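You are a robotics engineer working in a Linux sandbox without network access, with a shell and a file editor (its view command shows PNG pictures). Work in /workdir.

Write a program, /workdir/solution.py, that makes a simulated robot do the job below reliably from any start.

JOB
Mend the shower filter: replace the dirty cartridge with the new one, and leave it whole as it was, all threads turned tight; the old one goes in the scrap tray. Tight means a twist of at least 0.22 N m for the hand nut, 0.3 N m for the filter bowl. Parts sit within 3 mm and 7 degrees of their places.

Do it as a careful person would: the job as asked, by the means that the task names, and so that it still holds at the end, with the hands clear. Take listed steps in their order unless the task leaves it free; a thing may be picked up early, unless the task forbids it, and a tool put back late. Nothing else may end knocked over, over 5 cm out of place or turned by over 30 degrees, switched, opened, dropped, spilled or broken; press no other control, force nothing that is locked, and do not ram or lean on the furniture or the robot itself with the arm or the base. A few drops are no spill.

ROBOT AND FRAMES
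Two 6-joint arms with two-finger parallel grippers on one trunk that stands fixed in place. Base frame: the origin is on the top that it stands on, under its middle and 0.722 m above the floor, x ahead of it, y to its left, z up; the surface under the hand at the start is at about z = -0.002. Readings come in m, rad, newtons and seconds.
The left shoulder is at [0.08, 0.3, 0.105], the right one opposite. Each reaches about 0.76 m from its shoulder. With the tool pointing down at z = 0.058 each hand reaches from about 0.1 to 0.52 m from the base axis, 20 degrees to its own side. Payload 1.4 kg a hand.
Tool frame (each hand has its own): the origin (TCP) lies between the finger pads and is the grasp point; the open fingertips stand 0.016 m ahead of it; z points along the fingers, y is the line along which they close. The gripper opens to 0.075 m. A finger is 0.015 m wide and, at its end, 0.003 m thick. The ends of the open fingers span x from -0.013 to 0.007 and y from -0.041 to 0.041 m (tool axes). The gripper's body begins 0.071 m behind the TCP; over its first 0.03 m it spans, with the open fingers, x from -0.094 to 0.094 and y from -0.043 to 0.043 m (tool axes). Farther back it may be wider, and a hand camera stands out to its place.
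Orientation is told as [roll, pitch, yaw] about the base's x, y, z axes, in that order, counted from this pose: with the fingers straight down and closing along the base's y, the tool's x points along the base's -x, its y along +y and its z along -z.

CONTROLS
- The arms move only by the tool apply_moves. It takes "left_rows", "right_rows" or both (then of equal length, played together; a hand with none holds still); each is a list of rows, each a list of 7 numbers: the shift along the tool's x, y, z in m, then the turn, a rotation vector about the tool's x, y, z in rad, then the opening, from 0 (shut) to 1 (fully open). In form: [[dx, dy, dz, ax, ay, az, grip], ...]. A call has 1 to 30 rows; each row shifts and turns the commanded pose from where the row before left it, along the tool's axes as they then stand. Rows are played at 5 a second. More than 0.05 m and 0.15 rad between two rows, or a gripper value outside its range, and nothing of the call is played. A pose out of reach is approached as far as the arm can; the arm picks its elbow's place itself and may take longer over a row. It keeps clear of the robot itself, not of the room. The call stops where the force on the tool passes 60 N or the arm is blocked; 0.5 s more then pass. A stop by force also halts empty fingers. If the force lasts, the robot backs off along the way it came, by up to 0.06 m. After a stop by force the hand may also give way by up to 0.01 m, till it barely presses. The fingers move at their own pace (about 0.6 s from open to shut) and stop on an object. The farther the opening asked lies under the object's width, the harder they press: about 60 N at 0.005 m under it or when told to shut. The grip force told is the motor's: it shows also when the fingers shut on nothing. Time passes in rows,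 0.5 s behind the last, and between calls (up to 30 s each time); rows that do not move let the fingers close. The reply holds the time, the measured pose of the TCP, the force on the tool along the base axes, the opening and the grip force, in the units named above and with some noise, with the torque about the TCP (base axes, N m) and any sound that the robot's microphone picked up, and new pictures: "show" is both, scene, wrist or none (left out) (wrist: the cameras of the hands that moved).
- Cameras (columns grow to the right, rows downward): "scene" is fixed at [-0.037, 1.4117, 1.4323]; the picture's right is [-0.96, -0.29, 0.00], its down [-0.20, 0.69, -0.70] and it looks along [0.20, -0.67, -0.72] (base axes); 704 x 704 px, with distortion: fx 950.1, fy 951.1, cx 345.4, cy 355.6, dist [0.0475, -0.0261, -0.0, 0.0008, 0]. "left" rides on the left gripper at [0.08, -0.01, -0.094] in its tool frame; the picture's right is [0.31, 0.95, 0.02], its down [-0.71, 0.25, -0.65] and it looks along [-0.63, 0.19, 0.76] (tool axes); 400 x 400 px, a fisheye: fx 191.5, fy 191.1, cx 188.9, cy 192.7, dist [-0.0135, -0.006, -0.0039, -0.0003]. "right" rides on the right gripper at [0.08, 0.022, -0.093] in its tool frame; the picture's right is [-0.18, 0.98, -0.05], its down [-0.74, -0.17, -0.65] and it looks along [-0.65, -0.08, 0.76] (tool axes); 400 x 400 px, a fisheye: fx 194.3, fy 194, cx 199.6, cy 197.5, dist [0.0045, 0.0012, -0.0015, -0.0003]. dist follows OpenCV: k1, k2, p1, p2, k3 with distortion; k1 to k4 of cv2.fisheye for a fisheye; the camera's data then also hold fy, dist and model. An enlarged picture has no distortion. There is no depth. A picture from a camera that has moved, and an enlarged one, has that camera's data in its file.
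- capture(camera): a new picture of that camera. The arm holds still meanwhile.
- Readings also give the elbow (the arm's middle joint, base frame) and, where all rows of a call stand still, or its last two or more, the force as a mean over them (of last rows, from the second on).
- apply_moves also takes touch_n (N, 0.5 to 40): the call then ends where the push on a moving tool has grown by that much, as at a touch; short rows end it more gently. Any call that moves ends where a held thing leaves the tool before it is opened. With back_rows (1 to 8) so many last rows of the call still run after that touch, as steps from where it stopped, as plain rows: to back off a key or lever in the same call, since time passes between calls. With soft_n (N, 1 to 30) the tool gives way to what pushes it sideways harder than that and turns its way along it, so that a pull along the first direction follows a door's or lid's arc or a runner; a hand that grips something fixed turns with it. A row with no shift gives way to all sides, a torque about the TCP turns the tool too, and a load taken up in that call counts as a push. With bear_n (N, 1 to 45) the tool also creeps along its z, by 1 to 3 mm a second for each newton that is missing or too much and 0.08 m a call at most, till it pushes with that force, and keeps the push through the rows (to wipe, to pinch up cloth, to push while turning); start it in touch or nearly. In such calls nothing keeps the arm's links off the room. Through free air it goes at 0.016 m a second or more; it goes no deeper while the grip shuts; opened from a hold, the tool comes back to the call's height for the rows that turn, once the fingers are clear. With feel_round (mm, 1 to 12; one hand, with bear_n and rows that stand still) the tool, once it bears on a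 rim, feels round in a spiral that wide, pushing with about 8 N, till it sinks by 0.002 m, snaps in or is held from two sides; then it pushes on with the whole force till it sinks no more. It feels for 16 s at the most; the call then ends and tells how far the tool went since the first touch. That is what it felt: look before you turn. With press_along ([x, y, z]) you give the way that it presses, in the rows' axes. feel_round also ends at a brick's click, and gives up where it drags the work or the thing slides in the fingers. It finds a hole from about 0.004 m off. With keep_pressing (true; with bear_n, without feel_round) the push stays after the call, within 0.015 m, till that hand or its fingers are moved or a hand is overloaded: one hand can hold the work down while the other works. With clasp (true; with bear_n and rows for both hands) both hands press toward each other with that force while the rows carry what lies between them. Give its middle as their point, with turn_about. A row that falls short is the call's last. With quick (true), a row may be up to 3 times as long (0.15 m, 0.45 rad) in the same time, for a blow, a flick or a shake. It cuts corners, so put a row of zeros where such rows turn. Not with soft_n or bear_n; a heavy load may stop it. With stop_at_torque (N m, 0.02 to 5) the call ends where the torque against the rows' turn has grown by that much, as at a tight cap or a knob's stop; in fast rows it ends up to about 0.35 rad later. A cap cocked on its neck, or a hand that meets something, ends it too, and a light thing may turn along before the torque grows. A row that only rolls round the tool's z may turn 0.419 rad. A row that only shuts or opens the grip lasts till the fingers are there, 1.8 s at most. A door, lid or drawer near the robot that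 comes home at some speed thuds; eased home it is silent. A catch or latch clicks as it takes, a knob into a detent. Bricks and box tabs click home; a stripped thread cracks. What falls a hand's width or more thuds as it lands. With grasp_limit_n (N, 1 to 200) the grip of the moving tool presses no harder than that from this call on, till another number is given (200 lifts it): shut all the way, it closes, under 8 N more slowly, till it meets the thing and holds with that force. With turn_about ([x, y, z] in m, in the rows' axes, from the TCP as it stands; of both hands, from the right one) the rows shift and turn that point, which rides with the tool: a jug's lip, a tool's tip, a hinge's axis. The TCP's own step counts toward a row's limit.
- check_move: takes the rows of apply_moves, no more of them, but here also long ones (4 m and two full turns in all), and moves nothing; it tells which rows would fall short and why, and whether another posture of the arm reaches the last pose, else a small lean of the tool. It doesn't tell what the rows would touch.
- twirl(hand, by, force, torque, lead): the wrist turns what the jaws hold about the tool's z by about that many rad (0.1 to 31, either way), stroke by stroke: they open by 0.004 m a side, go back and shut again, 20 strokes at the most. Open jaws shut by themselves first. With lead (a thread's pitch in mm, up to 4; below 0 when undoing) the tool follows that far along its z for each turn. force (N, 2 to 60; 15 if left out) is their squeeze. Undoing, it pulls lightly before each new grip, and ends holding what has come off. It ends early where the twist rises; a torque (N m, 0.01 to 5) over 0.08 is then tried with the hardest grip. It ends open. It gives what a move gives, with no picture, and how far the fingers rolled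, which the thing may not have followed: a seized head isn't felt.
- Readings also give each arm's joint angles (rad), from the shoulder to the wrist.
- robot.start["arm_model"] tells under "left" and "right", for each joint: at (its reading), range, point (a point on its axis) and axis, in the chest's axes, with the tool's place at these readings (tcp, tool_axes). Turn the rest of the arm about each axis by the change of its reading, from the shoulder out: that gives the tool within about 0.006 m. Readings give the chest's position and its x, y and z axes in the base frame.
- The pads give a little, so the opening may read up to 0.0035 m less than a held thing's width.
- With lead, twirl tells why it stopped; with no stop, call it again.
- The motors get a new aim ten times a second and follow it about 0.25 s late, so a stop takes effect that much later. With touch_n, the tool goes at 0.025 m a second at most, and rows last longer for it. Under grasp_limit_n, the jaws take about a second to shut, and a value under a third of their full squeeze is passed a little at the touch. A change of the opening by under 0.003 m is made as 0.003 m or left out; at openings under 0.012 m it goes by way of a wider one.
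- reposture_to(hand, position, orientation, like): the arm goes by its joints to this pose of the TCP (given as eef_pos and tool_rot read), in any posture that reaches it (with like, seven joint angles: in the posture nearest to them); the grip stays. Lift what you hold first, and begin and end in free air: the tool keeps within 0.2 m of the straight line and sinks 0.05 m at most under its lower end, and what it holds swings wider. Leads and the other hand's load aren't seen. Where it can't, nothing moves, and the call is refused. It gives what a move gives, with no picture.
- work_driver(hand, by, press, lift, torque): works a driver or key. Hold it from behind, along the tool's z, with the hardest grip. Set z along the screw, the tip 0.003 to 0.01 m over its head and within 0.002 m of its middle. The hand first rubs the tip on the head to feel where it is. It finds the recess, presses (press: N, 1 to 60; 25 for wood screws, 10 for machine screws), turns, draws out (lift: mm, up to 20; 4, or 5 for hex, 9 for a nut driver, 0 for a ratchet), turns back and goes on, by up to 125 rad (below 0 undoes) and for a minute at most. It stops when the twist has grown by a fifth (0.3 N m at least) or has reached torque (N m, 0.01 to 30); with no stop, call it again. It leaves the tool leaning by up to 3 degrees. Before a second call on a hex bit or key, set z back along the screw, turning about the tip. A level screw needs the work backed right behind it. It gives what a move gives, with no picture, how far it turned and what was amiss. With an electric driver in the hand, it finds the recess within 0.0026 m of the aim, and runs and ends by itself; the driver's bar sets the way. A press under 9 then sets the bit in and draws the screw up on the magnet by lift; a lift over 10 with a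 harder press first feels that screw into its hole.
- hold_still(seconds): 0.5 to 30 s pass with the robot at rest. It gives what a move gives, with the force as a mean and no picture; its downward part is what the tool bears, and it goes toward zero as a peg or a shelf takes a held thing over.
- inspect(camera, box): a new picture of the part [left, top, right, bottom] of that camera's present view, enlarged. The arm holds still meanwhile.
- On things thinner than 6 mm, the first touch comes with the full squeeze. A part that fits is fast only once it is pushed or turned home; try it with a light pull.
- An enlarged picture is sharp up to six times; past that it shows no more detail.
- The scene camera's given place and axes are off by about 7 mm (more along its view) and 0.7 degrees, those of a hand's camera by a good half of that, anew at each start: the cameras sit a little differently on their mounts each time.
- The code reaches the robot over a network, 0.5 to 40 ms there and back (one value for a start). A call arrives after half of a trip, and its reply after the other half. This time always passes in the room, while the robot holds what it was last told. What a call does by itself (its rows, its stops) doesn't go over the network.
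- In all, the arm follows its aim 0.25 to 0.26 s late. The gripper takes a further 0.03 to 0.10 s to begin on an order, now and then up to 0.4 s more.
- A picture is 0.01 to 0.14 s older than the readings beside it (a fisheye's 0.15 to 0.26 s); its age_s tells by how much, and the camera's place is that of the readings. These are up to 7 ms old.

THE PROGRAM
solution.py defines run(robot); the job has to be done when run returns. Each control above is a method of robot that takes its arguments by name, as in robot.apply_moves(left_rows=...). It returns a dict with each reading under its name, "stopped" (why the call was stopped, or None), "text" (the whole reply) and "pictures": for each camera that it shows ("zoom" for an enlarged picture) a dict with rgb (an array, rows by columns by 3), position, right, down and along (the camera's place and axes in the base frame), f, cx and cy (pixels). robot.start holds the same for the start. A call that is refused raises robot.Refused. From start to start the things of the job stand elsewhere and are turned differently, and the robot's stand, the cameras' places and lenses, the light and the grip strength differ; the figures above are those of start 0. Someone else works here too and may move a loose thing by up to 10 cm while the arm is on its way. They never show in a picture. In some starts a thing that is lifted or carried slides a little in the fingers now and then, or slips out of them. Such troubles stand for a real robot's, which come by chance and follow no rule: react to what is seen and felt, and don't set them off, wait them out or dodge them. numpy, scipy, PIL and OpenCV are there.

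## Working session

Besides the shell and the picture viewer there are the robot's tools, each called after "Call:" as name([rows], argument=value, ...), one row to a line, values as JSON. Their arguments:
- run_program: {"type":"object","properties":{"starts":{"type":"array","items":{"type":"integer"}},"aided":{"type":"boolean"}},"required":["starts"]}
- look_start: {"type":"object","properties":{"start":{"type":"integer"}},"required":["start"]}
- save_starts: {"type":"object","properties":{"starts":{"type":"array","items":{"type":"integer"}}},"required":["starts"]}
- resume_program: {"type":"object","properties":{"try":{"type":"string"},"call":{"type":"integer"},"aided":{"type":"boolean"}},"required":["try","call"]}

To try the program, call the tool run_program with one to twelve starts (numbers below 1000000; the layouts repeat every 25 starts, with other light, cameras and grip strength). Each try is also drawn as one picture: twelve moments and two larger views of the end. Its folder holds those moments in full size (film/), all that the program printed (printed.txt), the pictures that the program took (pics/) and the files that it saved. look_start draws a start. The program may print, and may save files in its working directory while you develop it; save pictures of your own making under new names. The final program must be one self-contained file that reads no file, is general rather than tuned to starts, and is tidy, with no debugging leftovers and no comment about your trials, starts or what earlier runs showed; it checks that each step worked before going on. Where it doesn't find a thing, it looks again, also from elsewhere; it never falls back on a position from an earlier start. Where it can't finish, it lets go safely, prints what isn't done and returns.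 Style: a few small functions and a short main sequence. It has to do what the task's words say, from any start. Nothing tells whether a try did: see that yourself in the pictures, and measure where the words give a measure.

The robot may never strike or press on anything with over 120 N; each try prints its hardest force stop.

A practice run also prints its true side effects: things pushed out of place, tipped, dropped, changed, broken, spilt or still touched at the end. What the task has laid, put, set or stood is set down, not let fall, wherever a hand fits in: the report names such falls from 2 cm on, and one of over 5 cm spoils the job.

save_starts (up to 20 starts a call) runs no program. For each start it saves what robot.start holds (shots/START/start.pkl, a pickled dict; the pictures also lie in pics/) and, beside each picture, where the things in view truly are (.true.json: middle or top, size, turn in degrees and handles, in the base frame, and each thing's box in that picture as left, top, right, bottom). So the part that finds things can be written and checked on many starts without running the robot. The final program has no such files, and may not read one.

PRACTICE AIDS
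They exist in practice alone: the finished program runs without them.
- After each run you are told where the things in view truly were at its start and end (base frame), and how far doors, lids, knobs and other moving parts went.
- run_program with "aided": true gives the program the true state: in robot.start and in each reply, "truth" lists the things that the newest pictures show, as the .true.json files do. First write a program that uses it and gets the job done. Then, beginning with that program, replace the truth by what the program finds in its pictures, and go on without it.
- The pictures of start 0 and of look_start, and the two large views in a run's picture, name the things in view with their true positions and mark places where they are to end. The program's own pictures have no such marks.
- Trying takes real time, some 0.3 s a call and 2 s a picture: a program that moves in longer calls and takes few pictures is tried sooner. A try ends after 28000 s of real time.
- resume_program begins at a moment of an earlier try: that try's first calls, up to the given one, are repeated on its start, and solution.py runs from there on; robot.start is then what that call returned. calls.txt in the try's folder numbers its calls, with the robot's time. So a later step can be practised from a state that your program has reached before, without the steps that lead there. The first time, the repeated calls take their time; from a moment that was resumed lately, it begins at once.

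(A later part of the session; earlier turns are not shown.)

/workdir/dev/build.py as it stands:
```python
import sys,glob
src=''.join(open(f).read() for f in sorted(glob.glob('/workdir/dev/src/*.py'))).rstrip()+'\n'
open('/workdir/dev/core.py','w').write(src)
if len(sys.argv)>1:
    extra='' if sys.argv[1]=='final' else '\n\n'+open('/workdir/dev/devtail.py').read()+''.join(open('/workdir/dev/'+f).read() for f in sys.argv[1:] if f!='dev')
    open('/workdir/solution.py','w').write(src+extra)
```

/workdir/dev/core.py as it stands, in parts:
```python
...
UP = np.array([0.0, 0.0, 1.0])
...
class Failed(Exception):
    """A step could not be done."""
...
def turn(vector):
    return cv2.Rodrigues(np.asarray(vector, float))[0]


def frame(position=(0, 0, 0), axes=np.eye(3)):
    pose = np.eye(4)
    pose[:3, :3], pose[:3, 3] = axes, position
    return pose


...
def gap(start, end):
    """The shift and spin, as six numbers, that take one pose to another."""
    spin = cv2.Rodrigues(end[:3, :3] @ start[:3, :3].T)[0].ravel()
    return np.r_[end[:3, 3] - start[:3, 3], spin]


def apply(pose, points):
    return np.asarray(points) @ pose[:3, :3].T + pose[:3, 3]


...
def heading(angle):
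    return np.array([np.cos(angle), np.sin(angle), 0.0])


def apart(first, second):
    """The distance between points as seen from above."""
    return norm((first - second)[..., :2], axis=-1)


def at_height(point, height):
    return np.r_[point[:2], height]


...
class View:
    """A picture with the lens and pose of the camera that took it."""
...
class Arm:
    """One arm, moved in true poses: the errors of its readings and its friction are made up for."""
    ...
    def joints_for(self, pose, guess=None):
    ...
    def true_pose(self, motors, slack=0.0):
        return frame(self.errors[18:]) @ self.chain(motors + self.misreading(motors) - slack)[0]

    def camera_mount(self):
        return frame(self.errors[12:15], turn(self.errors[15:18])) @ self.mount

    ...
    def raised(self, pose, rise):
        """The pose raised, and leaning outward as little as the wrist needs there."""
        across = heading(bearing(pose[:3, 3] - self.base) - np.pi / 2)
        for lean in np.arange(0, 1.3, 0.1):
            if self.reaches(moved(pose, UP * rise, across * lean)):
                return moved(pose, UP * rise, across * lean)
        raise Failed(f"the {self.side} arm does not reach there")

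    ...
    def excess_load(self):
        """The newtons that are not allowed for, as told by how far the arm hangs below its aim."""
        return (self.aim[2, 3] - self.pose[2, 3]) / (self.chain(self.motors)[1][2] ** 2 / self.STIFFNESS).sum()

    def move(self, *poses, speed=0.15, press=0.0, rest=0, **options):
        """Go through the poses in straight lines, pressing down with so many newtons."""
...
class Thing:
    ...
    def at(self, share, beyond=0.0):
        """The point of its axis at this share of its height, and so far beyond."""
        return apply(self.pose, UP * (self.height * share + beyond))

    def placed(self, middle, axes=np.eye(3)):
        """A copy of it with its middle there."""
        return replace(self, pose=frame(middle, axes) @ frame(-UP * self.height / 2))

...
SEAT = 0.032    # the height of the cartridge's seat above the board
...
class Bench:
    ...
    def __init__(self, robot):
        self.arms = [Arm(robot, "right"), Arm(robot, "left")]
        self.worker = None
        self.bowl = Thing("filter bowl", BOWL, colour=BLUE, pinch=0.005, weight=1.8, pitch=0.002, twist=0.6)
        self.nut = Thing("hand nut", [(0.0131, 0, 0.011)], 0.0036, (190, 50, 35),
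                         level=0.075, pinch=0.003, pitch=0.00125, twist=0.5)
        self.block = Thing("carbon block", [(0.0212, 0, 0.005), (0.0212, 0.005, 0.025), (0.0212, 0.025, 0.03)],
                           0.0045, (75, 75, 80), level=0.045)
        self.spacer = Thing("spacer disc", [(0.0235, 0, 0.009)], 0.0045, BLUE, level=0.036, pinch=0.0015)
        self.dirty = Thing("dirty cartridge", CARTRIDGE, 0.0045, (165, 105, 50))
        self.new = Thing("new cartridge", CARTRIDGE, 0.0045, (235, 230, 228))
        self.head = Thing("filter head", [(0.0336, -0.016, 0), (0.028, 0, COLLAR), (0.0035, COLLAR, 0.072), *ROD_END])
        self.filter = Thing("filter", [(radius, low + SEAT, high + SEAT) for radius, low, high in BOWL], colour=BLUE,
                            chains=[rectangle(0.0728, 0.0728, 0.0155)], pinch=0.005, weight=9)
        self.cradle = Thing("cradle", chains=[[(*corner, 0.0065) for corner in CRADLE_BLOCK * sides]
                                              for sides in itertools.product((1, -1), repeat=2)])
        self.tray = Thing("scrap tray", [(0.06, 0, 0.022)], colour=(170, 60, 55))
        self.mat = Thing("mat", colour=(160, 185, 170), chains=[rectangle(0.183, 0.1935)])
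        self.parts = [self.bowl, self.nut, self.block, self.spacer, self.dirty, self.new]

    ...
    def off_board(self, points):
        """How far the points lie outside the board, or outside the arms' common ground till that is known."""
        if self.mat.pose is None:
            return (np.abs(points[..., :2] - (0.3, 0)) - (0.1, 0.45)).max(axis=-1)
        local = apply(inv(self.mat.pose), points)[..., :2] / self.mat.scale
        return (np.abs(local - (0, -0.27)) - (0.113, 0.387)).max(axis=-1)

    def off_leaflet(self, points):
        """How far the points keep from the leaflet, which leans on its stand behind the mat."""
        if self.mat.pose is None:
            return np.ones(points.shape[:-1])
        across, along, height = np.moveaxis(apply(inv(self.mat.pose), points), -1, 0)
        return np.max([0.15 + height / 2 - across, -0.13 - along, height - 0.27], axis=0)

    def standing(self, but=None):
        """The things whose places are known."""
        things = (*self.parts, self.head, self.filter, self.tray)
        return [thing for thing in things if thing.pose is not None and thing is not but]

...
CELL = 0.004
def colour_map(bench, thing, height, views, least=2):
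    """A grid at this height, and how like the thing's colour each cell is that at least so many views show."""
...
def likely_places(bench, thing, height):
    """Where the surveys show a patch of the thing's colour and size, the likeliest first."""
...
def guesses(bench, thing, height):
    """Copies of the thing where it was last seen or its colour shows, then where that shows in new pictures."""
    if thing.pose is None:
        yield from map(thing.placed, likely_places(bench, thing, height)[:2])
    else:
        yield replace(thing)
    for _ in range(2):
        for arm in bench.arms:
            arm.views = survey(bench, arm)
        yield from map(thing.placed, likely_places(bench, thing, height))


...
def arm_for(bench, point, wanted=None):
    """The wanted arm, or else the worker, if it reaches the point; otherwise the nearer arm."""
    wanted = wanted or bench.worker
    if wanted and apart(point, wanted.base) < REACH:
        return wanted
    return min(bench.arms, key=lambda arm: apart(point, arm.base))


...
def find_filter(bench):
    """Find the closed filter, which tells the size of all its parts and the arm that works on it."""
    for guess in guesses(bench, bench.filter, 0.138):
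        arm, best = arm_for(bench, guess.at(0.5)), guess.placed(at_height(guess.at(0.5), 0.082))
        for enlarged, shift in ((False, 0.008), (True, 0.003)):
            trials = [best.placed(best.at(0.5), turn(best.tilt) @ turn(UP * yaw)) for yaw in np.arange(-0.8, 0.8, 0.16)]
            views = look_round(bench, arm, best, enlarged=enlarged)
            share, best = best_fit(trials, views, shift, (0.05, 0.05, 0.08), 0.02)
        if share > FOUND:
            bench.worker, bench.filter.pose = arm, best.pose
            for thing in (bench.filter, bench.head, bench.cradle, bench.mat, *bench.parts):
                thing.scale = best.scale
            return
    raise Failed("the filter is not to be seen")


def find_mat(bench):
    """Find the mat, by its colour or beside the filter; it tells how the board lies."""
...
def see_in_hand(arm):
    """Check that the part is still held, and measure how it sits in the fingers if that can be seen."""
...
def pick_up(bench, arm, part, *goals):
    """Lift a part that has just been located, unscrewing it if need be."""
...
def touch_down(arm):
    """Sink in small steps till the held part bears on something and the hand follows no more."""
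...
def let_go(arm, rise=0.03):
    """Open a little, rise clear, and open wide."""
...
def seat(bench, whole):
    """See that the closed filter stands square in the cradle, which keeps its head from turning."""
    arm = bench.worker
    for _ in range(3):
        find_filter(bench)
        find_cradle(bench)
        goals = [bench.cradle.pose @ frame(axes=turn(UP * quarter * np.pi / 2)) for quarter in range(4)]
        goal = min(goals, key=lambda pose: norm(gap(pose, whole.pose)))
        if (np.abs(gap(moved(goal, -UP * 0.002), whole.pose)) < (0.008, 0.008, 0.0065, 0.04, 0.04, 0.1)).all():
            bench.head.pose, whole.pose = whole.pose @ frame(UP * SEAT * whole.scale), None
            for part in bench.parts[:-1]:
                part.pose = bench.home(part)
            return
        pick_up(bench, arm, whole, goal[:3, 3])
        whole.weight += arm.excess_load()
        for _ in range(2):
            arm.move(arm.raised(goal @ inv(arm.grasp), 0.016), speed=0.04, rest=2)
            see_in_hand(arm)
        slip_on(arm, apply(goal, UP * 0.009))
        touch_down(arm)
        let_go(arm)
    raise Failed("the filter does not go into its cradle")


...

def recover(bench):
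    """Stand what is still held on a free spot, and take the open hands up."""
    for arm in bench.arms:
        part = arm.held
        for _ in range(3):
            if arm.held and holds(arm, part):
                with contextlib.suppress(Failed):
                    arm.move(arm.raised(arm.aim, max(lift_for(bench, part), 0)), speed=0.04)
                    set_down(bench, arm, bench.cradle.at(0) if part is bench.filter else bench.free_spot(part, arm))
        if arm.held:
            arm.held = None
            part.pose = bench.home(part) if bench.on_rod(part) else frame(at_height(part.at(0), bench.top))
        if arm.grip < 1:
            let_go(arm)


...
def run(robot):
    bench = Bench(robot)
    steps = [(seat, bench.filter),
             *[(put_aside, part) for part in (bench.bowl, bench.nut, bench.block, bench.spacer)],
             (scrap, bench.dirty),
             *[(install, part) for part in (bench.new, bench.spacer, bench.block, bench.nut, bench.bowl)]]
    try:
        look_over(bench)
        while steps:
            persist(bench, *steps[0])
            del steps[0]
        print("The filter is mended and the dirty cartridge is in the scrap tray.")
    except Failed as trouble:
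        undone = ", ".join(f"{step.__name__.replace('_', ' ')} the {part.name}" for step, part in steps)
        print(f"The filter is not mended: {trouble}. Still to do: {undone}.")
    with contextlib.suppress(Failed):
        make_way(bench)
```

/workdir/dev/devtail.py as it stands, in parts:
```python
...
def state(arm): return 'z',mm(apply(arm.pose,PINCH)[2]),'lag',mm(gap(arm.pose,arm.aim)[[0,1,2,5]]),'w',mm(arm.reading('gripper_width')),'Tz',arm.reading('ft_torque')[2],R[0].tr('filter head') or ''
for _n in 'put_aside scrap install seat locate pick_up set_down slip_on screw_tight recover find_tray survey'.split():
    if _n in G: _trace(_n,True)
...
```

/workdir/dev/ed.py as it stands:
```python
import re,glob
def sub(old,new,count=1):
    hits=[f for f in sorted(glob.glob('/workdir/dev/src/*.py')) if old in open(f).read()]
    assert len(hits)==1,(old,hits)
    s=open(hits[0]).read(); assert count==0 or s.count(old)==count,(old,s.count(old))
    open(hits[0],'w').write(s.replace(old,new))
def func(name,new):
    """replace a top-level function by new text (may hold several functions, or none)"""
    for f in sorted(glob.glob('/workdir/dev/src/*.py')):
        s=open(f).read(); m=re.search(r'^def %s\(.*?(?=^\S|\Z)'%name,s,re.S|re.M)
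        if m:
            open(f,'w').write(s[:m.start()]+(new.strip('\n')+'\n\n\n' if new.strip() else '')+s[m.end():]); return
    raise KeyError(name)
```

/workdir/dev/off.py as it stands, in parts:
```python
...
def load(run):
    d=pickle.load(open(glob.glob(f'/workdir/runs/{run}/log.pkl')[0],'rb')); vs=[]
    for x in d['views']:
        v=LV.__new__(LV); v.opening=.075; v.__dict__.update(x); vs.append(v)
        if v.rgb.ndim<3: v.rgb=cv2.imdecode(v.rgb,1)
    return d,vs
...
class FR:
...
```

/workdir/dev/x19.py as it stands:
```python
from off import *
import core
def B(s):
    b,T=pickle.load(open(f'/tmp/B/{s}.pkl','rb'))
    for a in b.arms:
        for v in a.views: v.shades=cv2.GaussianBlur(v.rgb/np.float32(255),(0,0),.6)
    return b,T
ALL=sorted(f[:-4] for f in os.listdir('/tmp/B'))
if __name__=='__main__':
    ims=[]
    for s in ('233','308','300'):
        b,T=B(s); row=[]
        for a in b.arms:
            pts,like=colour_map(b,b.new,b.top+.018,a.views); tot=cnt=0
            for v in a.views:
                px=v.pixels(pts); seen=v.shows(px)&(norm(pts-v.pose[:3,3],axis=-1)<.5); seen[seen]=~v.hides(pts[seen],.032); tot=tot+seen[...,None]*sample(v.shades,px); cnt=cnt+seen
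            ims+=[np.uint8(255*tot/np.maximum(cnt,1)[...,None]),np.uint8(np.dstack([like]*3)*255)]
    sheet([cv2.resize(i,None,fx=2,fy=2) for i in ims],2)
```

View /workdir/dev/m1.png

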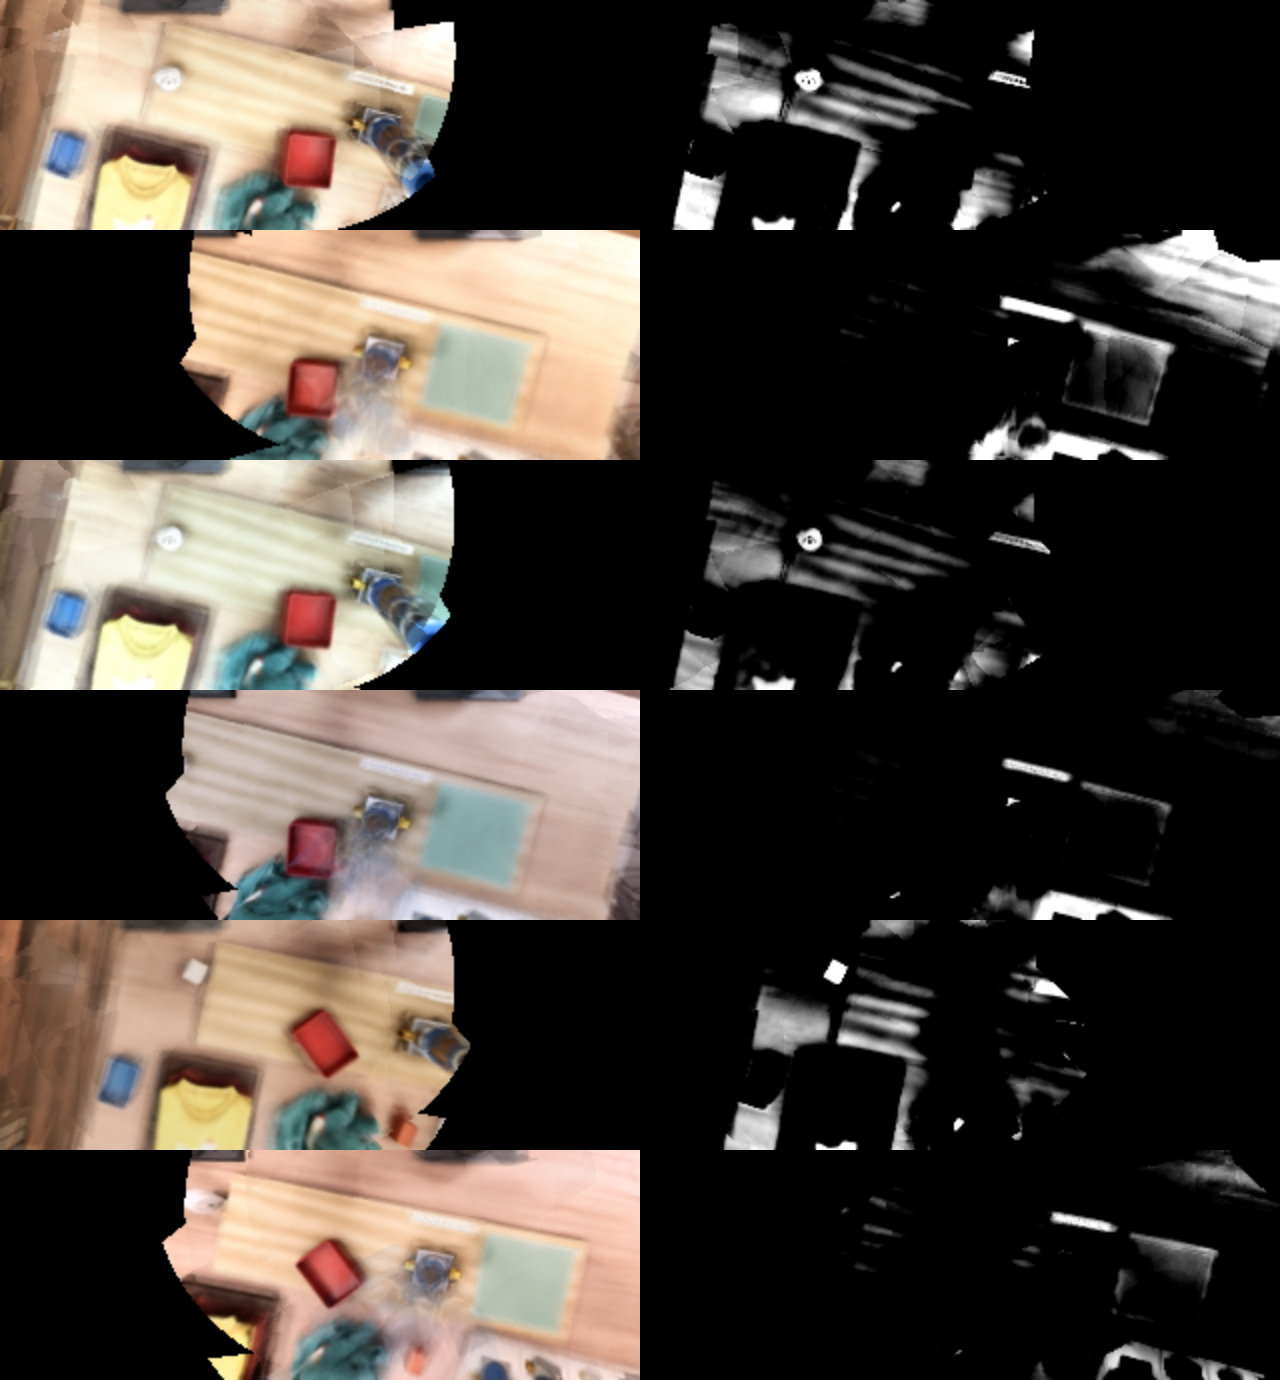

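```bash
cd /workdir/dev; cat > x20.py <<'E'
# rebuild benches from the pictures of final runs (self-calibration offline)
from x19 import *
from PIL import Image
def pics(run):
    d='/workdir/runs/'+run
    calls=[int(l.split()[0]) for l in open(d+'/calls.txt') if l.split()[-1] in('capture','inspect')]
    fs=sorted((f for f in glob.glob(d+'/pics/*.png') if not os.path.basename(f).startswith('000_')),key=lambda f:int(os.path.basename(f).split('_')[0]))
    return list(zip(calls,fs))
def pic(f): return dict(json.load(open(f[:-3]+'json')),rgb=np.array(Image.open(f).convert('RGB')))
if __name__=='__main__':
    P=pics('034_start233'); st=pickle.load(open('/workdir/runs/036_start233/log.pkl','rb'))['log'][0][2]
    for tag,(lo,hi) in zip('abc',((3,81),(133,211),(270,348))):
        b,T=B('233')
        for a in b.arms:
            m=Arm(FR(st),a.side).mount; vs=[]
            for (n,f),old in zip([(n,f) for n,f in P if lo<=n<=hi and a.side in f],a.views[1:]):
                v=View(pic(f)); q=a.joints_for(v.pose@inv(m),old.motors); v.tool=a.true_pose(q,old.slack); v.pose=v.tool@a.camera_mount(); v.opening=.075; v.shades=None; vs.append(v)
            print(tag,len(vs),norm(gap(v.pose,old.pose))); a.views=vs
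        pickle.dump((b,T),open(f'/tmp/B/233{tag}.pkl','wb'))
E
python3 x20.py; sed -i "s/for s in ('233','308','300')/for s in sys.argv[1:]/; s/for a in b.arms:\n            pts/X/" x19.py; python3 - <<'E'
import re
s=open('/workdir/dev/x19.py').read()
s=s.replace("        for a in b.arms:\n            pts","        for a in b.arms[:1]:\n            pts")
open('/workdir/dev/x19.py','w').write(s)
E
python3 x19.py 233a 233b 233c
```

```text
a 18 0.00487512877540148
a 18 0.010170824946006482
b 18 0.05186375439147587
b 18 0.05880624826326629
c 18 0.05771827355214534
c 18 0.06114713834480208
```

View /workdir/dev/m1.png

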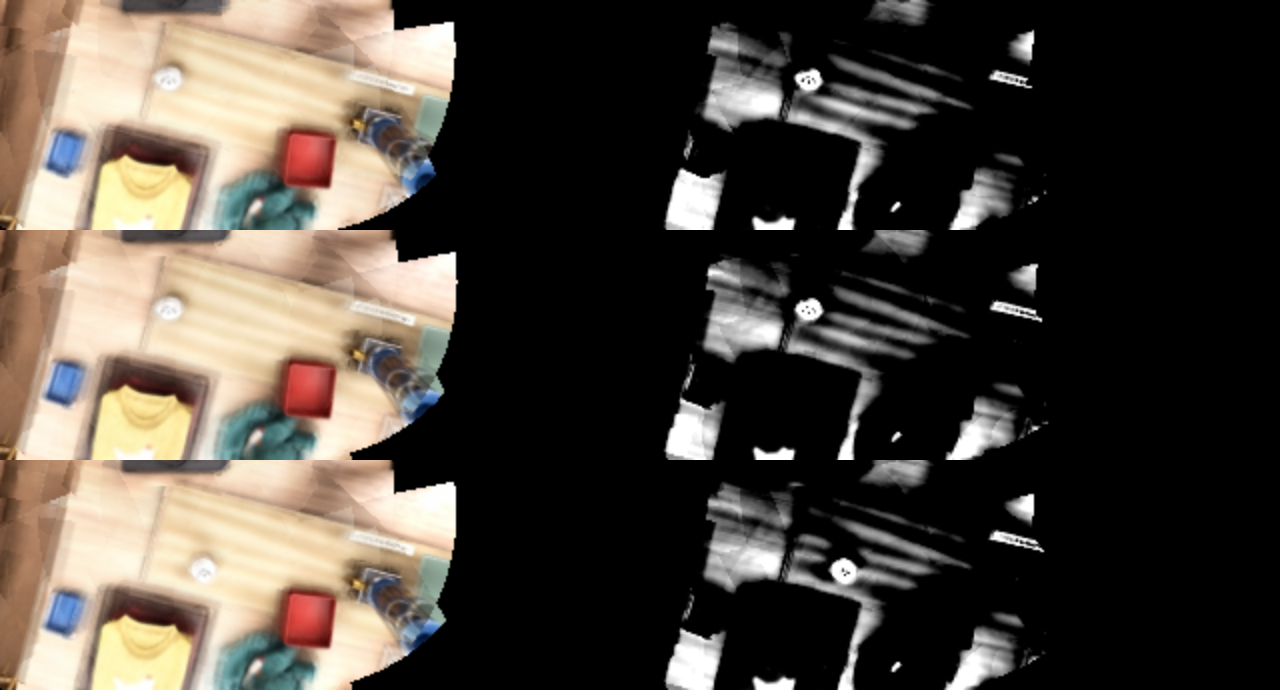

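```bash
cd /workdir/dev; cat > x21.py <<'E'
from x19 import *
from scipy.ndimage import shift
def places(bench,thing,maps,w,d):
    score,size=0,thing.radius/CELL
    for points,like in maps:
        inner=gaussian_filter(like,.5*size)
        if w<0: s=inner-gaussian_filter(like,1.6*size)
        else:
            around=np.array([shift(inner,d*size*heading(a)[:2],order=0) for a in np.arange(0,6.2,.39)])
            s=inner-w*around.max(0)-(1-w)*around.mean(0)
        score=np.maximum(score,s)
    peaks=(score==maximum_filter(score,13))&(score>.08)&(bench.off_leaflet(points)>-.01)
    score*=np.interp(bench.off_board(points),(.02,.1),(1,.5))
    for other in bench.standing(thing): score*=np.where(apart(points,other.at(.5))<other.radius,.5,1)
    return points[peaks],score[peaks]
V=[(-1,0),(.5,2),(.5,1.6),(.8,2)]; R={}
for s in ALL:
    if s=='233c': continue
    b,T=B(s); top=b.top; P={t.name:t.at(.95 if t is b.filter else .5) for t in (b.new,b.tray,b.mat,b.filter)}
    for t,h in ((b.new,top+.018),(b.tray,top+.012),(b.mat,top),(b.filter,.138)):
        t.pose=None; maps=[colour_map(b,t,h,a.views) for a in b.arms]
        for v in V:
            p,sc=places(b,t,maps,*v); e=apart(p,P[t.name]); ok=e<max(t.radius*.7,.025)
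            R.setdefault((t.name,v),[]).append((s,sc[ok].max(initial=0),sc[~ok].max(initial=0),e[ok][sc[ok].argmax()] if ok.any() else 1))
for k,r in R.items():
    m=sorted(r,key=lambda x:x[1]-x[2])[:4]; e=np.array([x[3] for x in r])*1e3
    print(k,' '.join(f'{s}:{a:.2f}/{b:.2f}' for s,a,b,_ in m),'err med %.0f max %.0f'%(np.median(e),e.max()))
E
python3 x21.py
```

```text
('new cartridge', (-1, 0)) 233a:0.49/0.55 308:0.48/0.53 233:0.51/0.54 300:0.55/0.57 err med 4 max 21
('new cartridge', (0.5, 2)) 233a:0.56/0.64 233:0.58/0.64 308:0.56/0.62 233b:0.64/0.64 err med 5 max 18
('new cartridge', (0.5, 1.6)) 233a:0.52/0.59 308:0.53/0.58 233:0.54/0.59 233b:0.59/0.57 err med 5 max 18
('new cartridge', (0.8, 2)) 233a:0.49/0.56 233:0.51/0.56 308:0.53/0.54 233b:0.60/0.55 err med 5 max 18
('scrap tray', (-1, 0)) 103:0.44/0.29 143:0.52/0.29 310:0.60/0.28 302:0.59/0.27 err med 6 max 20
('scrap tray', (0.5, 2)) 103:0.53/0.40 143:0.59/0.35 303:0.77/0.43 119:0.81/0.43 err med 9 max 25
('scrap tray', (0.5, 1.6)) 103:0.50/0.31 143:0.56/0.35 142:0.66/0.31 303:0.71/0.36 err med 6 max 25
('scrap tray', (0.8, 2)) 103:0.51/0.37 143:0.55/0.33 115:0.57/0.22 303:0.74/0.38 err med 10 max 25
('mat', (-1, 0)) 311:0.31/0.22 302:0.28/0.15 127:0.29/0.16 310:0.38/0.20 err med 7 max 17
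('mat', (0.5, 2)) 311:0.40/0.28 127:0.32/0.16 119:0.48/0.23 302:0.41/0.12 err med 8 max 37
('mat', (0.5, 1.6)) 311:0.36/0.26 127:0.38/0.19 302:0.34/0.13 119:0.43/0.21 err med 8 max 16
('mat', (0.8, 2)) 311:0.40/0.28 127:0.27/0.13 304:0.46/0.27 119:0.48/0.22 err med 11 max 37
('filter', (-1, 0)) 125:0.64/0.35 143:0.65/0.33 300:0.62/0.27 134:0.63/0.28 err med 7 max 20
('filter', (0.5, 2)) 125:0.77/0.38 300:0.74/0.31 304:0.69/0.25 307:0.76/0.32 err med 7 max 20
('filter', (0.5, 1.6)) 300:0.70/0.30 125:0.72/0.31 143:0.70/0.27 307:0.71/0.27 err med 7 max 13
('filter', (0.8, 2)) 125:0.77/0.37 300:0.74/0.31 304:0.68/0.25 307:0.76/0.31 err med 8 max 20
```

```bash
cd /workdir/dev; python3 - <<'E'
s=open('x21.py').read()
s=s.replace("    for other in","    score*=np.interp(bench.off_leaflet(points),(-.01,.015),(0,1))\n    for other in")
s=s.replace("((b.new,top+.018),(b.tray,top+.012),(b.mat,top),(b.filter,.138))","((b.new,top+.018),)")
s=s.replace("            R.setd","            if s in('233a','308','300'): print(s,v,apply(inv(b.mat.pose),p[~ok][sc[~ok].argmax()]).round(3))\n            R.setd")
open('x22.py','w').write(s)
E
python3 x22.py
```

```text
233a (-1, 0) [0.134 0.088 0.021]
233a (0.5, 2) [0.136 0.08  0.021]
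233a (0.5, 1.6) [0.136 0.08  0.021]
233a (0.8, 2) [0.136 0.08  0.021]
300 (-1, 0) [-0.092 -0.269  0.016]
300 (0.5, 2) [-0.088 -0.268  0.016]
300 (0.5, 1.6) [-0.089 -0.264  0.016]
300 (0.8, 2) [-0.088 -0.268  0.016]
308 (-1, 0) [0.136 0.082 0.022]
308 (0.5, 2) [0.137 0.078 0.022]
308 (0.5, 1.6) [0.137 0.078 0.022]
308 (0.8, 2) [0.137 0.078 0.022]
('new cartridge', (-1, 0)) 233a:0.49/0.55 308:0.48/0.53 233:0.51/0.54 300:0.55/0.57 err med 4 max 21
('new cartridge', (0.5, 2)) 233a:0.56/0.64 233:0.58/0.64 308:0.56/0.62 233b:0.64/0.64 err med 5 max 18
('new cartridge', (0.5, 1.6)) 233a:0.52/0.59 308:0.53/0.58 233:0.54/0.59 233b:0.59/0.57 err med 5 max 18
('new cartridge', (0.8, 2)) 233a:0.49/0.56 233:0.51/0.56 308:0.53/0.54 233b:0.60/0.55 err med 5 max 18
```

```bash
cd /workdir; for s in 233 308 300; do grep "new cartridge" runs/036_start$s/out.txt | awk '/fit/{printf "%s:%s ", $1,$6} END{print ""}'; done; for s in 233 300 302 303 304 305 307 308 310 311; do echo -n "$s: "; grep "fit" runs/036_start$s/out.txt | grep -v cartridge | awk '{printf "%s %s, ", $4,$5}'; grep "fit.*new cartridge" runs/036_start$s/out.txt | tail -1 | awk '{print "new",$6}'; done; grep -n "def seat" -A22 dev/src/j_job.py | head -5
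```

```text
123:0.16 123:0.26 123:0.26 123:0.26 134:0.67 
123:0.20 123:0.28 123:0.32 123:0.32 134:0.72 
119:0.17 119:0.29 119:0.30 119:0.30 130:0.21 130:0.68 
233: fingers 0.72, fingers 0.72, filter 0.48, filter 0.52, mat 0.71, mat 0.71, new 0.67
300: fingers 0.75, fingers 0.74, filter 0.51, filter 0.60, mat 0.68, mat 0.68, new 0.68
302: fingers 0.67, fingers 0.71, filter 0.48, filter 0.56, mat 0.57, mat 0.61, new 0.65
303: fingers 0.69, fingers 0.74, filter 0.48, filter 0.54, mat 0.70, mat 0.66, new 0.62
304: fingers 0.71, fingers 0.66, filter 0.50, filter 0.55, mat 0.70, mat 0.70, new 0.71
305: fingers 0.70, fingers 0.66, filter 0.44, filter 0.53, mat 0.67, mat 0.69, new 0.68
307: fingers 0.70, fingers 0.73, filter 0.50, filter 0.54, mat 0.69, mat 0.69, new 0.68
308: fingers 0.73, fingers 0.73, filter 0.53, filter 0.58, mat 0.70, mat 0.72, new 0.72
310: fingers 0.69, fingers 0.71, filter 0.49, filter 0.55, mat 0.75, mat 0.62, new 0.63
311: fingers 0.74, fingers 0.74, filter 0.47, filter 0.49, mat 0.72, mat 0.72, new 0.72
12:def seat(bench, whole):
13-    """See that the closed filter stands square in the cradle, which keeps its head from turning."""
14-    arm = bench.worker
15-    for _ in range(3):
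16-        find_filter(bench)
```

```bash
cd /workdir/dev; cp -r src src_v2; cat > p19.py <<'E'
from ed import *
sub("likely_places(bench, thing, height)[:2])","likely_places(bench, thing, height)[:3])")
sub("        self.worker = None\n","        self.worker = self.found_at = None  # the arm that works on the filter, and how that stood at first\n")
sub('''        arm, best = arm_for(bench, guess.at(0.5)), guess.placed(at_height(guess.at(0.5), 0.082))
        for enlarged, shift in ((False, 0.008), (True, 0.003)):
            trials = [best.placed(best.at(0.5), turn(best.tilt) @ turn(UP * yaw)) for yaw in np.arange(-0.8, 0.8, 0.16)]
''','''        arm, best = arm_for(bench, guess.at(0.5)), guess.placed(at_height(guess.at(0.5), 0.082), guess.pose[:3, :3])
        for enlarged, shift in ((False, 0.008), (True, 0.003)):
            trials = [replace(best, pose=best.pose @ frame(axes=turn(UP * yaw))) for yaw in np.arange(-0.8, 0.8, 0.16)]
''')
sub('''    find_filter(bench)
    find_mat(bench)
''','''    find_filter(bench)
    bench.found_at = bench.filter.pose
    find_mat(bench)
''')
sub('''def seat(bench, whole):
''','''def hold_over(bench, arm, whole, goal):
    """Lift the closed filter and hold it just over the goal, turned like it."""
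    pick_up(bench, arm, whole, goal[:3, 3])
    whole.weight += arm.excess_load()
    for _ in range(2):
        arm.move(arm.raised(goal @ inv(arm.grasp), 0.016), speed=0.04, rest=2)
        see_in_hand(arm)


def seat(bench, whole):
''')
sub('''        pick_up(bench, arm, whole, goal[:3, 3])
        whole.weight += arm.excess_load()
        for _ in range(2):
            arm.move(arm.raised(goal @ inv(arm.grasp), 0.016), speed=0.04, rest=2)
            see_in_hand(arm)
''','''        hold_over(bench, arm, whole, goal)
''')
sub('''def recover(bench):
''','''def put_back(bench, whole):
    """Stand the closed filter as it was found, if that was well away from its cradle."""
    arm, goal = bench.worker, bench.found_at
    if apart(goal[:3, 3], bench.cradle.at(0)) < 0.038:
        return
    if whole.pose is None:
        whole.pose = bench.head.pose @ frame(-UP * SEAT * whole.scale)
        for part in (*filter(bench.on_rod, bench.parts), bench.head):
            part.pose = None
    find_filter(bench)
    hold_over(bench, arm, whole, goal)
    touch_down(arm)
    let_go(arm)
    find_filter(bench)
    if apart(whole.at(0), goal[:3, 3]) > 0.03:
        raise Failed("the filter does not stand where it was put")


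def recover(bench):
''')
sub('''bench.block, bench.nut, bench.bowl)]]
''','''bench.block, bench.nut, bench.bowl)],
             (put_back, bench.filter)]
''')
sub('print(f"The filter is not mended: {trouble}. Still to do: {undone}.")','print(f"The job is not finished: {trouble}. Still to do: {undone}.")')
E
python3 p19.py; sed -i "s/'put_aside scrap install seat locate/'put_back hold_over put_aside scrap install seat locate/" devtail.py; python3 build.py dev; awk 'length>120' core.py
```

```text
(no output)
```

Call:
run_program(starts=[234,34,184,259], aided=true)

```text
start 234: the program ran to its end; ended at 2148 s after 1376 calls; force stops 0; side effects: none; picture: runs/037_start234/film.png
truly, at the start (base frame, m): new cartridge middle [0.224, -0.22, 0.024], turned -71.0 degrees; spacer disc middle [0.435, 0.268, 0.079], turned -42.0 degrees; carbon block middle [0.437, 0.268, 0.098], turned -25.0 degrees; hand nut middle [0.436, 0.268, 0.12], turned -134.0 degrees; filter bowl middle [0.436, 0.268, 0.097], turned 95.0 degrees; dirty cartridge middle [0.435, 0.268, 0.056], turned -41.0 degrees; scrap tray top [0.365, 0.053, 0.01], turned -3.0 degrees; blue dish middle [0.437, -0.388, 0.004], turned 88.0 degrees; folded yellow t-shirt middle [0.539, -0.231, 0.031], turned 83.0 degrees; folded red t-shirt middle [0.529, -0.222, 0.01], turned 81.0 degrees; linen tray middle [0.532, -0.227, 0.001], turned 82.0 degrees; scrap tray middle [0.365, 0.053, 0.017], turned -3.0 degrees; teal t-shirt middle [0.548, 0.03, 0.027], its own corners (two of the hem, then the upper outer ends) [[0.626, 0.029, -0.003], [0.564, 0.02, -0.004], [0.537, 0.124, -0.004], [0.602, -0.048, -0.004]], the middle of its top edge [0.474, 0.077, 0.001], 20% lying open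; filter head middle [0.436, 0.268, 0.064], turned -45.0 degrees; filter leaflet middle [0.613, 0.482, 0.128], turned -96.0 degrees; service board middle [0.307, 0.139, 0.004], turned -98.0 degrees
truly, at the end (base frame, m): new cartridge middle [0.434, 0.269, 0.056], turned -162.0 degrees; spacer disc middle [0.434, 0.268, 0.079], turned -113.0 degrees; carbon block middle [0.434, 0.268, 0.098], turned -3.0 degrees; filter bowl middle [0.434, 0.268, 0.096], turned 52.0 degrees; dirty cartridge middle [0.364, 0.051, 0.028], turned -23.0 degrees; scrap tray top [0.364, 0.053, 0.01], turned -3.0 degrees; blue dish middle [0.437, -0.388, 0.004], turned 88.0 degrees; filter head middle [0.434, 0.268, 0.064], turned -49.0 degrees

start 34: the program ran to its end; ended at 2120 s after 1368 calls; force stops 0; side effects: none; picture: runs/037_start34/film.png
truly, at the start (base frame, m): new cartridge middle [0.227, -0.202, 0.024], turned -71.0 degrees; spacer disc middle [0.393, 0.243, 0.083], turned -48.0 degrees; carbon block middle [0.395, 0.243, 0.103], turned -48.0 degrees; hand nut middle [0.397, 0.243, 0.124], turned -134.0 degrees; filter bowl middle [0.394, 0.243, 0.101], turned 100.0 degrees; dirty cartridge middle [0.391, 0.244, 0.061], turned -50.0 degrees; scrap tray top [0.367, 0.065, 0.01], turned -3.0 degrees; filter head middle [0.391, 0.243, 0.069], turned -45.0 degrees; blue dish middle [0.437, -0.388, 0.004], turned 88.0 degrees; folded yellow t-shirt middle [0.539, -0.231, 0.031], turned 83.0 degrees; folded red t-shirt middle [0.529, -0.222, 0.01], turned 81.0 degrees; service board middle [0.31, 0.147, 0.004], turned -98.0 degrees; linen tray middle [0.532, -0.227, 0.001], turned 82.0 degrees; cedar block middle [0.515, 0.235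, 0.006], turned 102.0 degrees; scrap tray middle [0.367, 0.065, 0.017], turned -3.0 degrees; mould board middle [0.225, 0.172, -0.154], turned -98.0 degrees
truly, at the end (base frame, m): new cartridge middle [0.399, 0.245, 0.06], turned -75.0 degrees; spacer disc middle [0.401, 0.244, 0.082], turned -48.0 degrees; carbon block middle [0.403, 0.244, 0.102], turned -28.0 degrees; filter bowl middle [0.404, 0.244, 0.1], turned 40.0 degrees; dirty cartridge middle [0.368, 0.065, 0.028], turned -33.0 degrees; scrap tray top [0.367, 0.065, 0.01], turned -3.0 degrees; blue dish middle [0.437, -0.388, 0.004], turned 88.0 degrees; filter head middle [0.4, 0.245, 0.068], turned -45.0 degrees
truly, parts that move: brown carton left wall turns from 90 (shut) to 0 (open) degrees: 2 at the start, 2 to 2 on the way, 2 at the end; brown carton left bottom flap turns from 90 (shut) to 0 (open) degrees: 0 at the start, 0 to 0 on the way, 0 at the end

start 184: the program ran to its end; ended at 3065 s after 2013 calls; force stops 0; side effects: none; picture: runs/037_start184/film.png
truly, at the start (base frame, m): new cartridge middle [0.227, -0.207, 0.024], turned -70.0 degrees; spacer disc middle [0.377, 0.237, 0.085], turned -62.0 degrees; carbon block middle [0.38, 0.236, 0.104], turned -64.0 degrees; hand nut middle [0.382, 0.236, 0.125], turned -144.0 degrees; filter bowl middle [0.379, 0.236, 0.103], turned 91.0 degrees; dirty cartridge middle [0.375, 0.237, 0.063], turned -62.0 degrees; scrap tray top [0.367, 0.06, 0.01], turned -4.0 degrees; filter head middle [0.375, 0.237, 0.07], turned -56.0 degrees; blue dish middle [0.437, -0.388, 0.004], turned 88.0 degrees; folded yellow t-shirt middle [0.539, -0.231, 0.031], turned 83.0 degrees; folded red t-shirt middle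 [0.529, -0.222, 0.01], turned 81.0 degrees; service board middle [0.309, 0.147, 0.004], turned -98.0 degrees; linen tray middle [0.532, -0.227, 0.001], turned 82.0 degrees; cedar block middle [0.515, 0.235, 0.006], turned 102.0 degrees; scrap tray middle [0.367, 0.06, 0.017], turned -4.0 degrees; filter leaflet middle [0.613, 0.482, 0.128], turned -96.0 degrees
truly, at the end (base frame, m): new cartridge middle [0.386, 0.236, 0.062], turned 21.0 degrees; spacer disc middle [0.389, 0.235, 0.084], turned -104.0 degrees; carbon block middle [0.39, 0.235, 0.103], turned -42.0 degrees; filter bowl middle [0.39, 0.236, 0.101], turned -63.0 degrees; dirty cartridge middle [0.368, 0.059, 0.028], turned -129.0 degrees; scrap tray top [0.367, 0.06, 0.01], turned -4.0 degrees; blue dish middle [0.437, -0.388, 0.004], turned 88.0 degrees; filter head middle [0.387, 0.236, 0.069], turned -56.0 degrees

start 259: the program ran to its end; ended at 2566 s after 1665 calls; force stops 0; side effects: none; picture: runs/037_start259/film.png
truly, at the start (base frame, m): new cartridge middle [0.226, -0.2, 0.024], turned -71.0 degrees; spacer disc middle [0.361, 0.235, 0.085], turned -73.0 degrees; carbon block middle [0.361, 0.235, 0.105], turned -73.0 degrees; filter bowl middle [0.361, 0.235, 0.103], turned 89.0 degrees; dirty cartridge middle [0.361, 0.235, 0.063], turned -81.0 degrees; scrap tray top [0.368, 0.063, 0.01], turned -2.0 degrees; filter head middle [0.361, 0.235, 0.071], turned -65.0 degrees; blue dish middle [0.437, -0.388, 0.004], turned 88.0 degrees; cedar block middle [0.515, 0.235, 0.006], turned 102.0 degrees; folded yellow t-shirt middle [0.539, -0.231, 0.031], turned 83.0 degrees; folded red t-shirt middle [0.529, -0.222, 0.01], turned 81.0 degrees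; linen tray middle [0.532, -0.227, 0.001], turned 82.0 degrees; service board middle [0.309, 0.15, 0.004], turned -98.0 degrees; scrap tray middle [0.368, 0.063, 0.017], turned -2.0 degrees; filter leaflet middle [0.613, 0.482, 0.128], turned -96.0 degrees; teal t-shirt middle [0.548, 0.03, 0.027], its own corners (two of the hem, then the upper outer ends) [[0.626, 0.029, -0.003], [0.564, 0.02, -0.004], [0.537, 0.124, -0.004], [0.602, -0.048, -0.004]], the middle of its top edge [0.474, 0.077, 0.001], 20% lying open
truly, at the end (base frame, m): new cartridge middle [0.357, 0.238, 0.063], turned 56.0 degrees; spacer disc middle [0.356, 0.238, 0.085], turned -108.0 degrees; carbon block middle [0.356, 0.237, 0.105], turned -73.0 degrees; filter bowl middle [0.356, 0.238, 0.102], turned -51.0 degrees; dirty cartridge middle [0.368, 0.062, 0.028], turned -142.0 degrees; scrap tray top [0.367, 0.064, 0.01], turned -2.0 degrees; blue dish middle [0.437, -0.388, 0.004], turned 88.0 degrees; filter head middle [0.356, 0.238, 0.071], turned -67.0 degrees
```

```bash
cd /workdir/dev; cat sm.sh; ./sm.sh 037 | cut -c1-260 | head -60
```

```text
#!/bin/bash
for d in /workdir/runs/$1_start*; do echo "== $(basename $d)"; awk '$1+0>0{n=$1} /DROP|Trying|not mended|is mended|SOUND|real time|Error|Interrupt$/ || (/STOP/ && !/torque grew/){print n, $0}' $d/out.txt | grep -vE "as dropped|thud" | sed -E 's/; the commanded pose.*//; s/  +/ /g' | cut -c1-120; done
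== 037_start184
275 Trying again, as the filter does not go on.
466 Trying again, as the filter does not go on.
655 Trying again, as the filter does not go on.
1806 STOP call 1807 stopped in row 5 (left hand): the held thing left the tool
1806 Trying again, as the left arm was stopped in row 5 (left hand): the held thing left the tool.
2012 The filter is mended and the dirty cartridge is in the scrap tray.
2012 real time 6257 cpu 225 sim 3064.7
== 037_start234
511 STOP call 512 stopped in row 4 (left hand): the held thing left the tool
511 Trying again, as the left arm was stopped in row 4 (left hand): the held thing left the tool.
1375 The filter is mended and the dirty cartridge is in the scrap tray.
1375 real time 3148 cpu 127 sim 2147.7
== 037_start259
279 Trying again, as the filter does not go on.
1664 The filter is mended and the dirty cartridge is in the scrap tray.
1664 real time 4233 cpu 198 sim 2566.2
== 037_start34
1301 STOP call 1302 stopped in row 6 (left hand): the held thing left the tool
1301 Trying again, as the left arm was stopped in row 6 (left hand): the held thing left the tool.
1367 The filter is mended and the dirty cartridge is in the scrap tray.
1367 real time 3162 cpu 141 sim 2119.9
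```

```bash
cd /workdir/dev; cat lg.sh; ./lg.sh 037_start184 120 215 | cut -c1-200 | head -50
```

```text
#!/bin/bash
# lg.sh run from to
awk -v a=${2:-0} -v b=${3:-99999} '$1+0>0{n=$1+0} n>=a && n<=b' /workdir/runs/$1/out.txt | sed -E 's/\(\[[0-9., -]*\], /(/; s/  +/ /g; s/\[ /[/g' | cut -c1-140 | grep -vE 'CHECKP|^Traceback|^ File|^ raise|^ *[~^]+$'
121 fit best1 new cartridge 0.76 at [219.9 -209. 26.9] d [-0.1 7. 2. ] tilt [-0. 0.4] s0.990 err [-7.1 -2. 2.9] 0
121 t223 > seat filter
131 fit best10 filter 0.51 at [372.8 230. 87.9] d [-0. -0.5 5.9] tilt [0.5 7.2 33.5] s0.990 err [-2.2 -7. 17.9] 7
140 fit best10 filter 0.54 at [372.7 230.4 87.8] d [-0. 0.4 -0. ] tilt [0.7 7.4 34.5] s0.991 err [-2.3 -6.6 17.8] 7
149 fit best9 cradle 0.53 at [313.3 216.3 9.4] d [-2.7 -2. 1.6] tilt [-0.2 0.7 -8.4] s0.991
149 t279 > hold_over left filter
149 t279 > pick_up left filter [0.313 0.216 0.009]
152 fit pick_up filter 0.59 at [372.6 230.3 88. ] d [-0.1 -0.1 0.2] tilt [0.5 7.2 34.5] s0.991 err [-2.4 -6.7 18. ] 7
154 < shut_on left filter 97 z 154.1 lag [0.5 -0.3 0.7 -1.8] w 32.0 Tz 0.01 (-56.0, 7)
156 fit see_in_hand filter 0.54 at [374.2 230.6 118.3] d [-0.1 0.3 0.2] tilt [0.3 6.5 34.3] s0.991 err [-1.8 -6.4 18.3] 7
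158 fit see_in_hand filter 0.55 at [315.9 218.5 97.1] d [0.1 0.1 0. ] tilt [0.4 0.4 -8.7] s0.991 err [-3.1 -5.5 19.1] 2
160 fit see_in_hand filter 0.55 at [315.2 218.3 96.8] d [-0. 0.1 0.1] tilt [0.4 0.5 -8.2] s0.991 err [-2.8 -5.7 19.8] 1
160 t294 > slip_on left [0.313 0.216 0.018]
167 slip_on sw-0.63 z 156.3 lag [2. -0.8 -5. 0.3] w 32.0 Tz -0.01 (-97.0, 1) foot [-0.6 0.7 -1. ]
168 fit see_in_hand filter 0.55 at [313. 217. 89.9] d [0.1 -0.1 -0.1] tilt [-0.1 0.1 -8.4] s0.991 err [-3. -5. 18.9] 1
171 sinks_in sw-0.63 z 156.9 lag [0.8 -2. -5.7 -2.2] w 32.0 Tz -0.03 (-102.0, 1)
173 fit see_in_hand filter 0.52 at [313. 219.2 96.8] d [-0.3 0.2 0.1] tilt [0.6 1.3 -9. ] s0.991 err [-3. -5.8 19.8] 2
180 slip_on sw-0.63 z 155.9 lag [1.2 -1.5 -4.6 -1.5] w 32.0 Tz -0.07 (-102.0, 1) foot [-1.1 1.3 -1.4]
181 fit see_in_hand filter 0.52 at [313. 217.8 89.7] d [-0.1 -0. 0.1] tilt [-0.2 0.7 -8.9] s0.991 err [-4. -6.2 18.7] 1
184 sinks_in sw-0.63 z 156.5 lag [0.8 -1.4 -5.2 -2.6] w 32.0 Tz -0.02 (-104.0, 1)
186 fit see_in_hand filter 0.49 at [312.1 219.3 95.3] d [0. 0. -0.] tilt [0.9 1.4 -9.9] s0.991 err [-2.9 -5.7 19.3] 2
193 slip_on sw-0.62 z 156.7 lag [1.4 -0.8 -5.4 -0.2] w 32.0 Tz 0.02 (-104.0, 1) foot [1.1 -1.5 -0.6]
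194 fit see_in_hand filter 0.52 at [314.8 214.7 90.3] d [0.2 -0.3 -0.1] tilt [-0.3 0. -11. ] s0.991 err [-4.2 -5.3 19.3] 1
197 sinks_in sw-0.62 z 155.6 lag [-1. -1.6 -4.3 -2.3] w 32.0 Tz -0.01 (-102.0, 1)
199 fit see_in_hand filter 0.55 at [313.8 217.5 96.4] d [0.1 0.1 -0.1] tilt [0.8 0.7 -12.7] s0.991 err [-3.2 -5.5 19.4] 2
206 slip_on sw-0.63 z 156.3 lag [0.4 -0.6 -4.8 -3.6] w 32.0 Tz -0.07 (-102.0, 1) foot [1.1 1.3 -1.2]
207 fit see_in_hand filter 0.55 at [314.8 217.5 89.8] d [0. -0. 0.] tilt [-0. 0.2 -12.8] s0.991 err [-3.2 -5.5 18.8] 1
210 sinks_in sw-0.63 z 156.5 lag [1.6 -1.1 -5. -1.4] w 32.0 Tz -0.04 (-103.0, 1)
212 fit see_in_hand filter 0.54 at [314.1 218.4 97.4] d [-0.1 0.1 0. ] tilt [0.4 0.8 -14.4] s0.991 err [-3.9 -6.6 19.4] 2
```

```bash
cd /workdir/dev; ./lg.sh 037_start184 1798 1808 | cut -c1-170 | tail -6; echo; ./lg.sh 037_start234 500 513 | cut -c1-170| tail -6; echo; ./lg.sh 037_start34 1292 1303 | cut -c1-170| tail -8
```

```text
1804 < shut_on left filter bowl 39.4 z 113.1 lag [0.2 -0.2 1.9 -2.3] w 32.3 Tz 0.0 (-99.0, 0)
1806 fit see_in_hand filter bowl 0.58 at [406.5 473. 96.8] d [-1.1 0.1 0.4] tilt [0.7 -1.6] s0.995 err [-3.5 -7. -1.2] 1
 STOP call 1807 stopped in row 5 (left hand): the held thing left the tool; the commanded pose is now the measured one
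Trying again, as the left arm was stopped in row 5 (left hand): the held thing left the tool.
<run_path>.Failed: the left arm was stopped in row 5 (left hand): the held thing left the tool
1807 t2732 > recover

508 fit see_in_hand hand nut 0.59 at [273.1 355.4 139.1] d [-0.1 -0.1 0.3] tilt [0.2 -0.4] s1.000 err [-1.9 -6.6 3.1] 2
511 fit see_in_hand hand nut 0.61 at [274.3 355.6 81. ] d [-0.2 -0.1 0.2] tilt [0. -0.1] s1.000 err [-3.7 -7.4 3. ] 2
 STOP call 512 stopped in row 4 (left hand): the held thing left the tool; the commanded pose is now the measured one
Trying again, as the left arm was stopped in row 4 (left hand): the held thing left the tool.
<run_path>.Failed: the left arm was stopped in row 4 (left hand): the held thing left the tool
512 t858 > recover

1296 t2011 > hold_over left filter
1296 t2011 > pick_up left filter [0.382 0.237 0.013]
1299 fit pick_up filter 0.59 at [314.7 217.4 81.7] d [-0.3 0.1 0.2] tilt [-0.3 0.5 -10. ] s0.988 err [-4.3 -4.6 17.7] 0
1301 < shut_on left filter 119.21 z 148.8 lag [0.1 -0.5 -0.1 -0.9] w 32.0 Tz -0.01 (-9.0, 0)
 STOP call 1302 stopped in row 6 (left hand): the held thing left the tool; the commanded pose is now the measured one
Trying again, as the left arm was stopped in row 6 (left hand): the held thing left the tool.
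<run_path>.Failed: the left arm was stopped in row 6 (left hand): the held thing left the tool
1302 t2021 > recover
```

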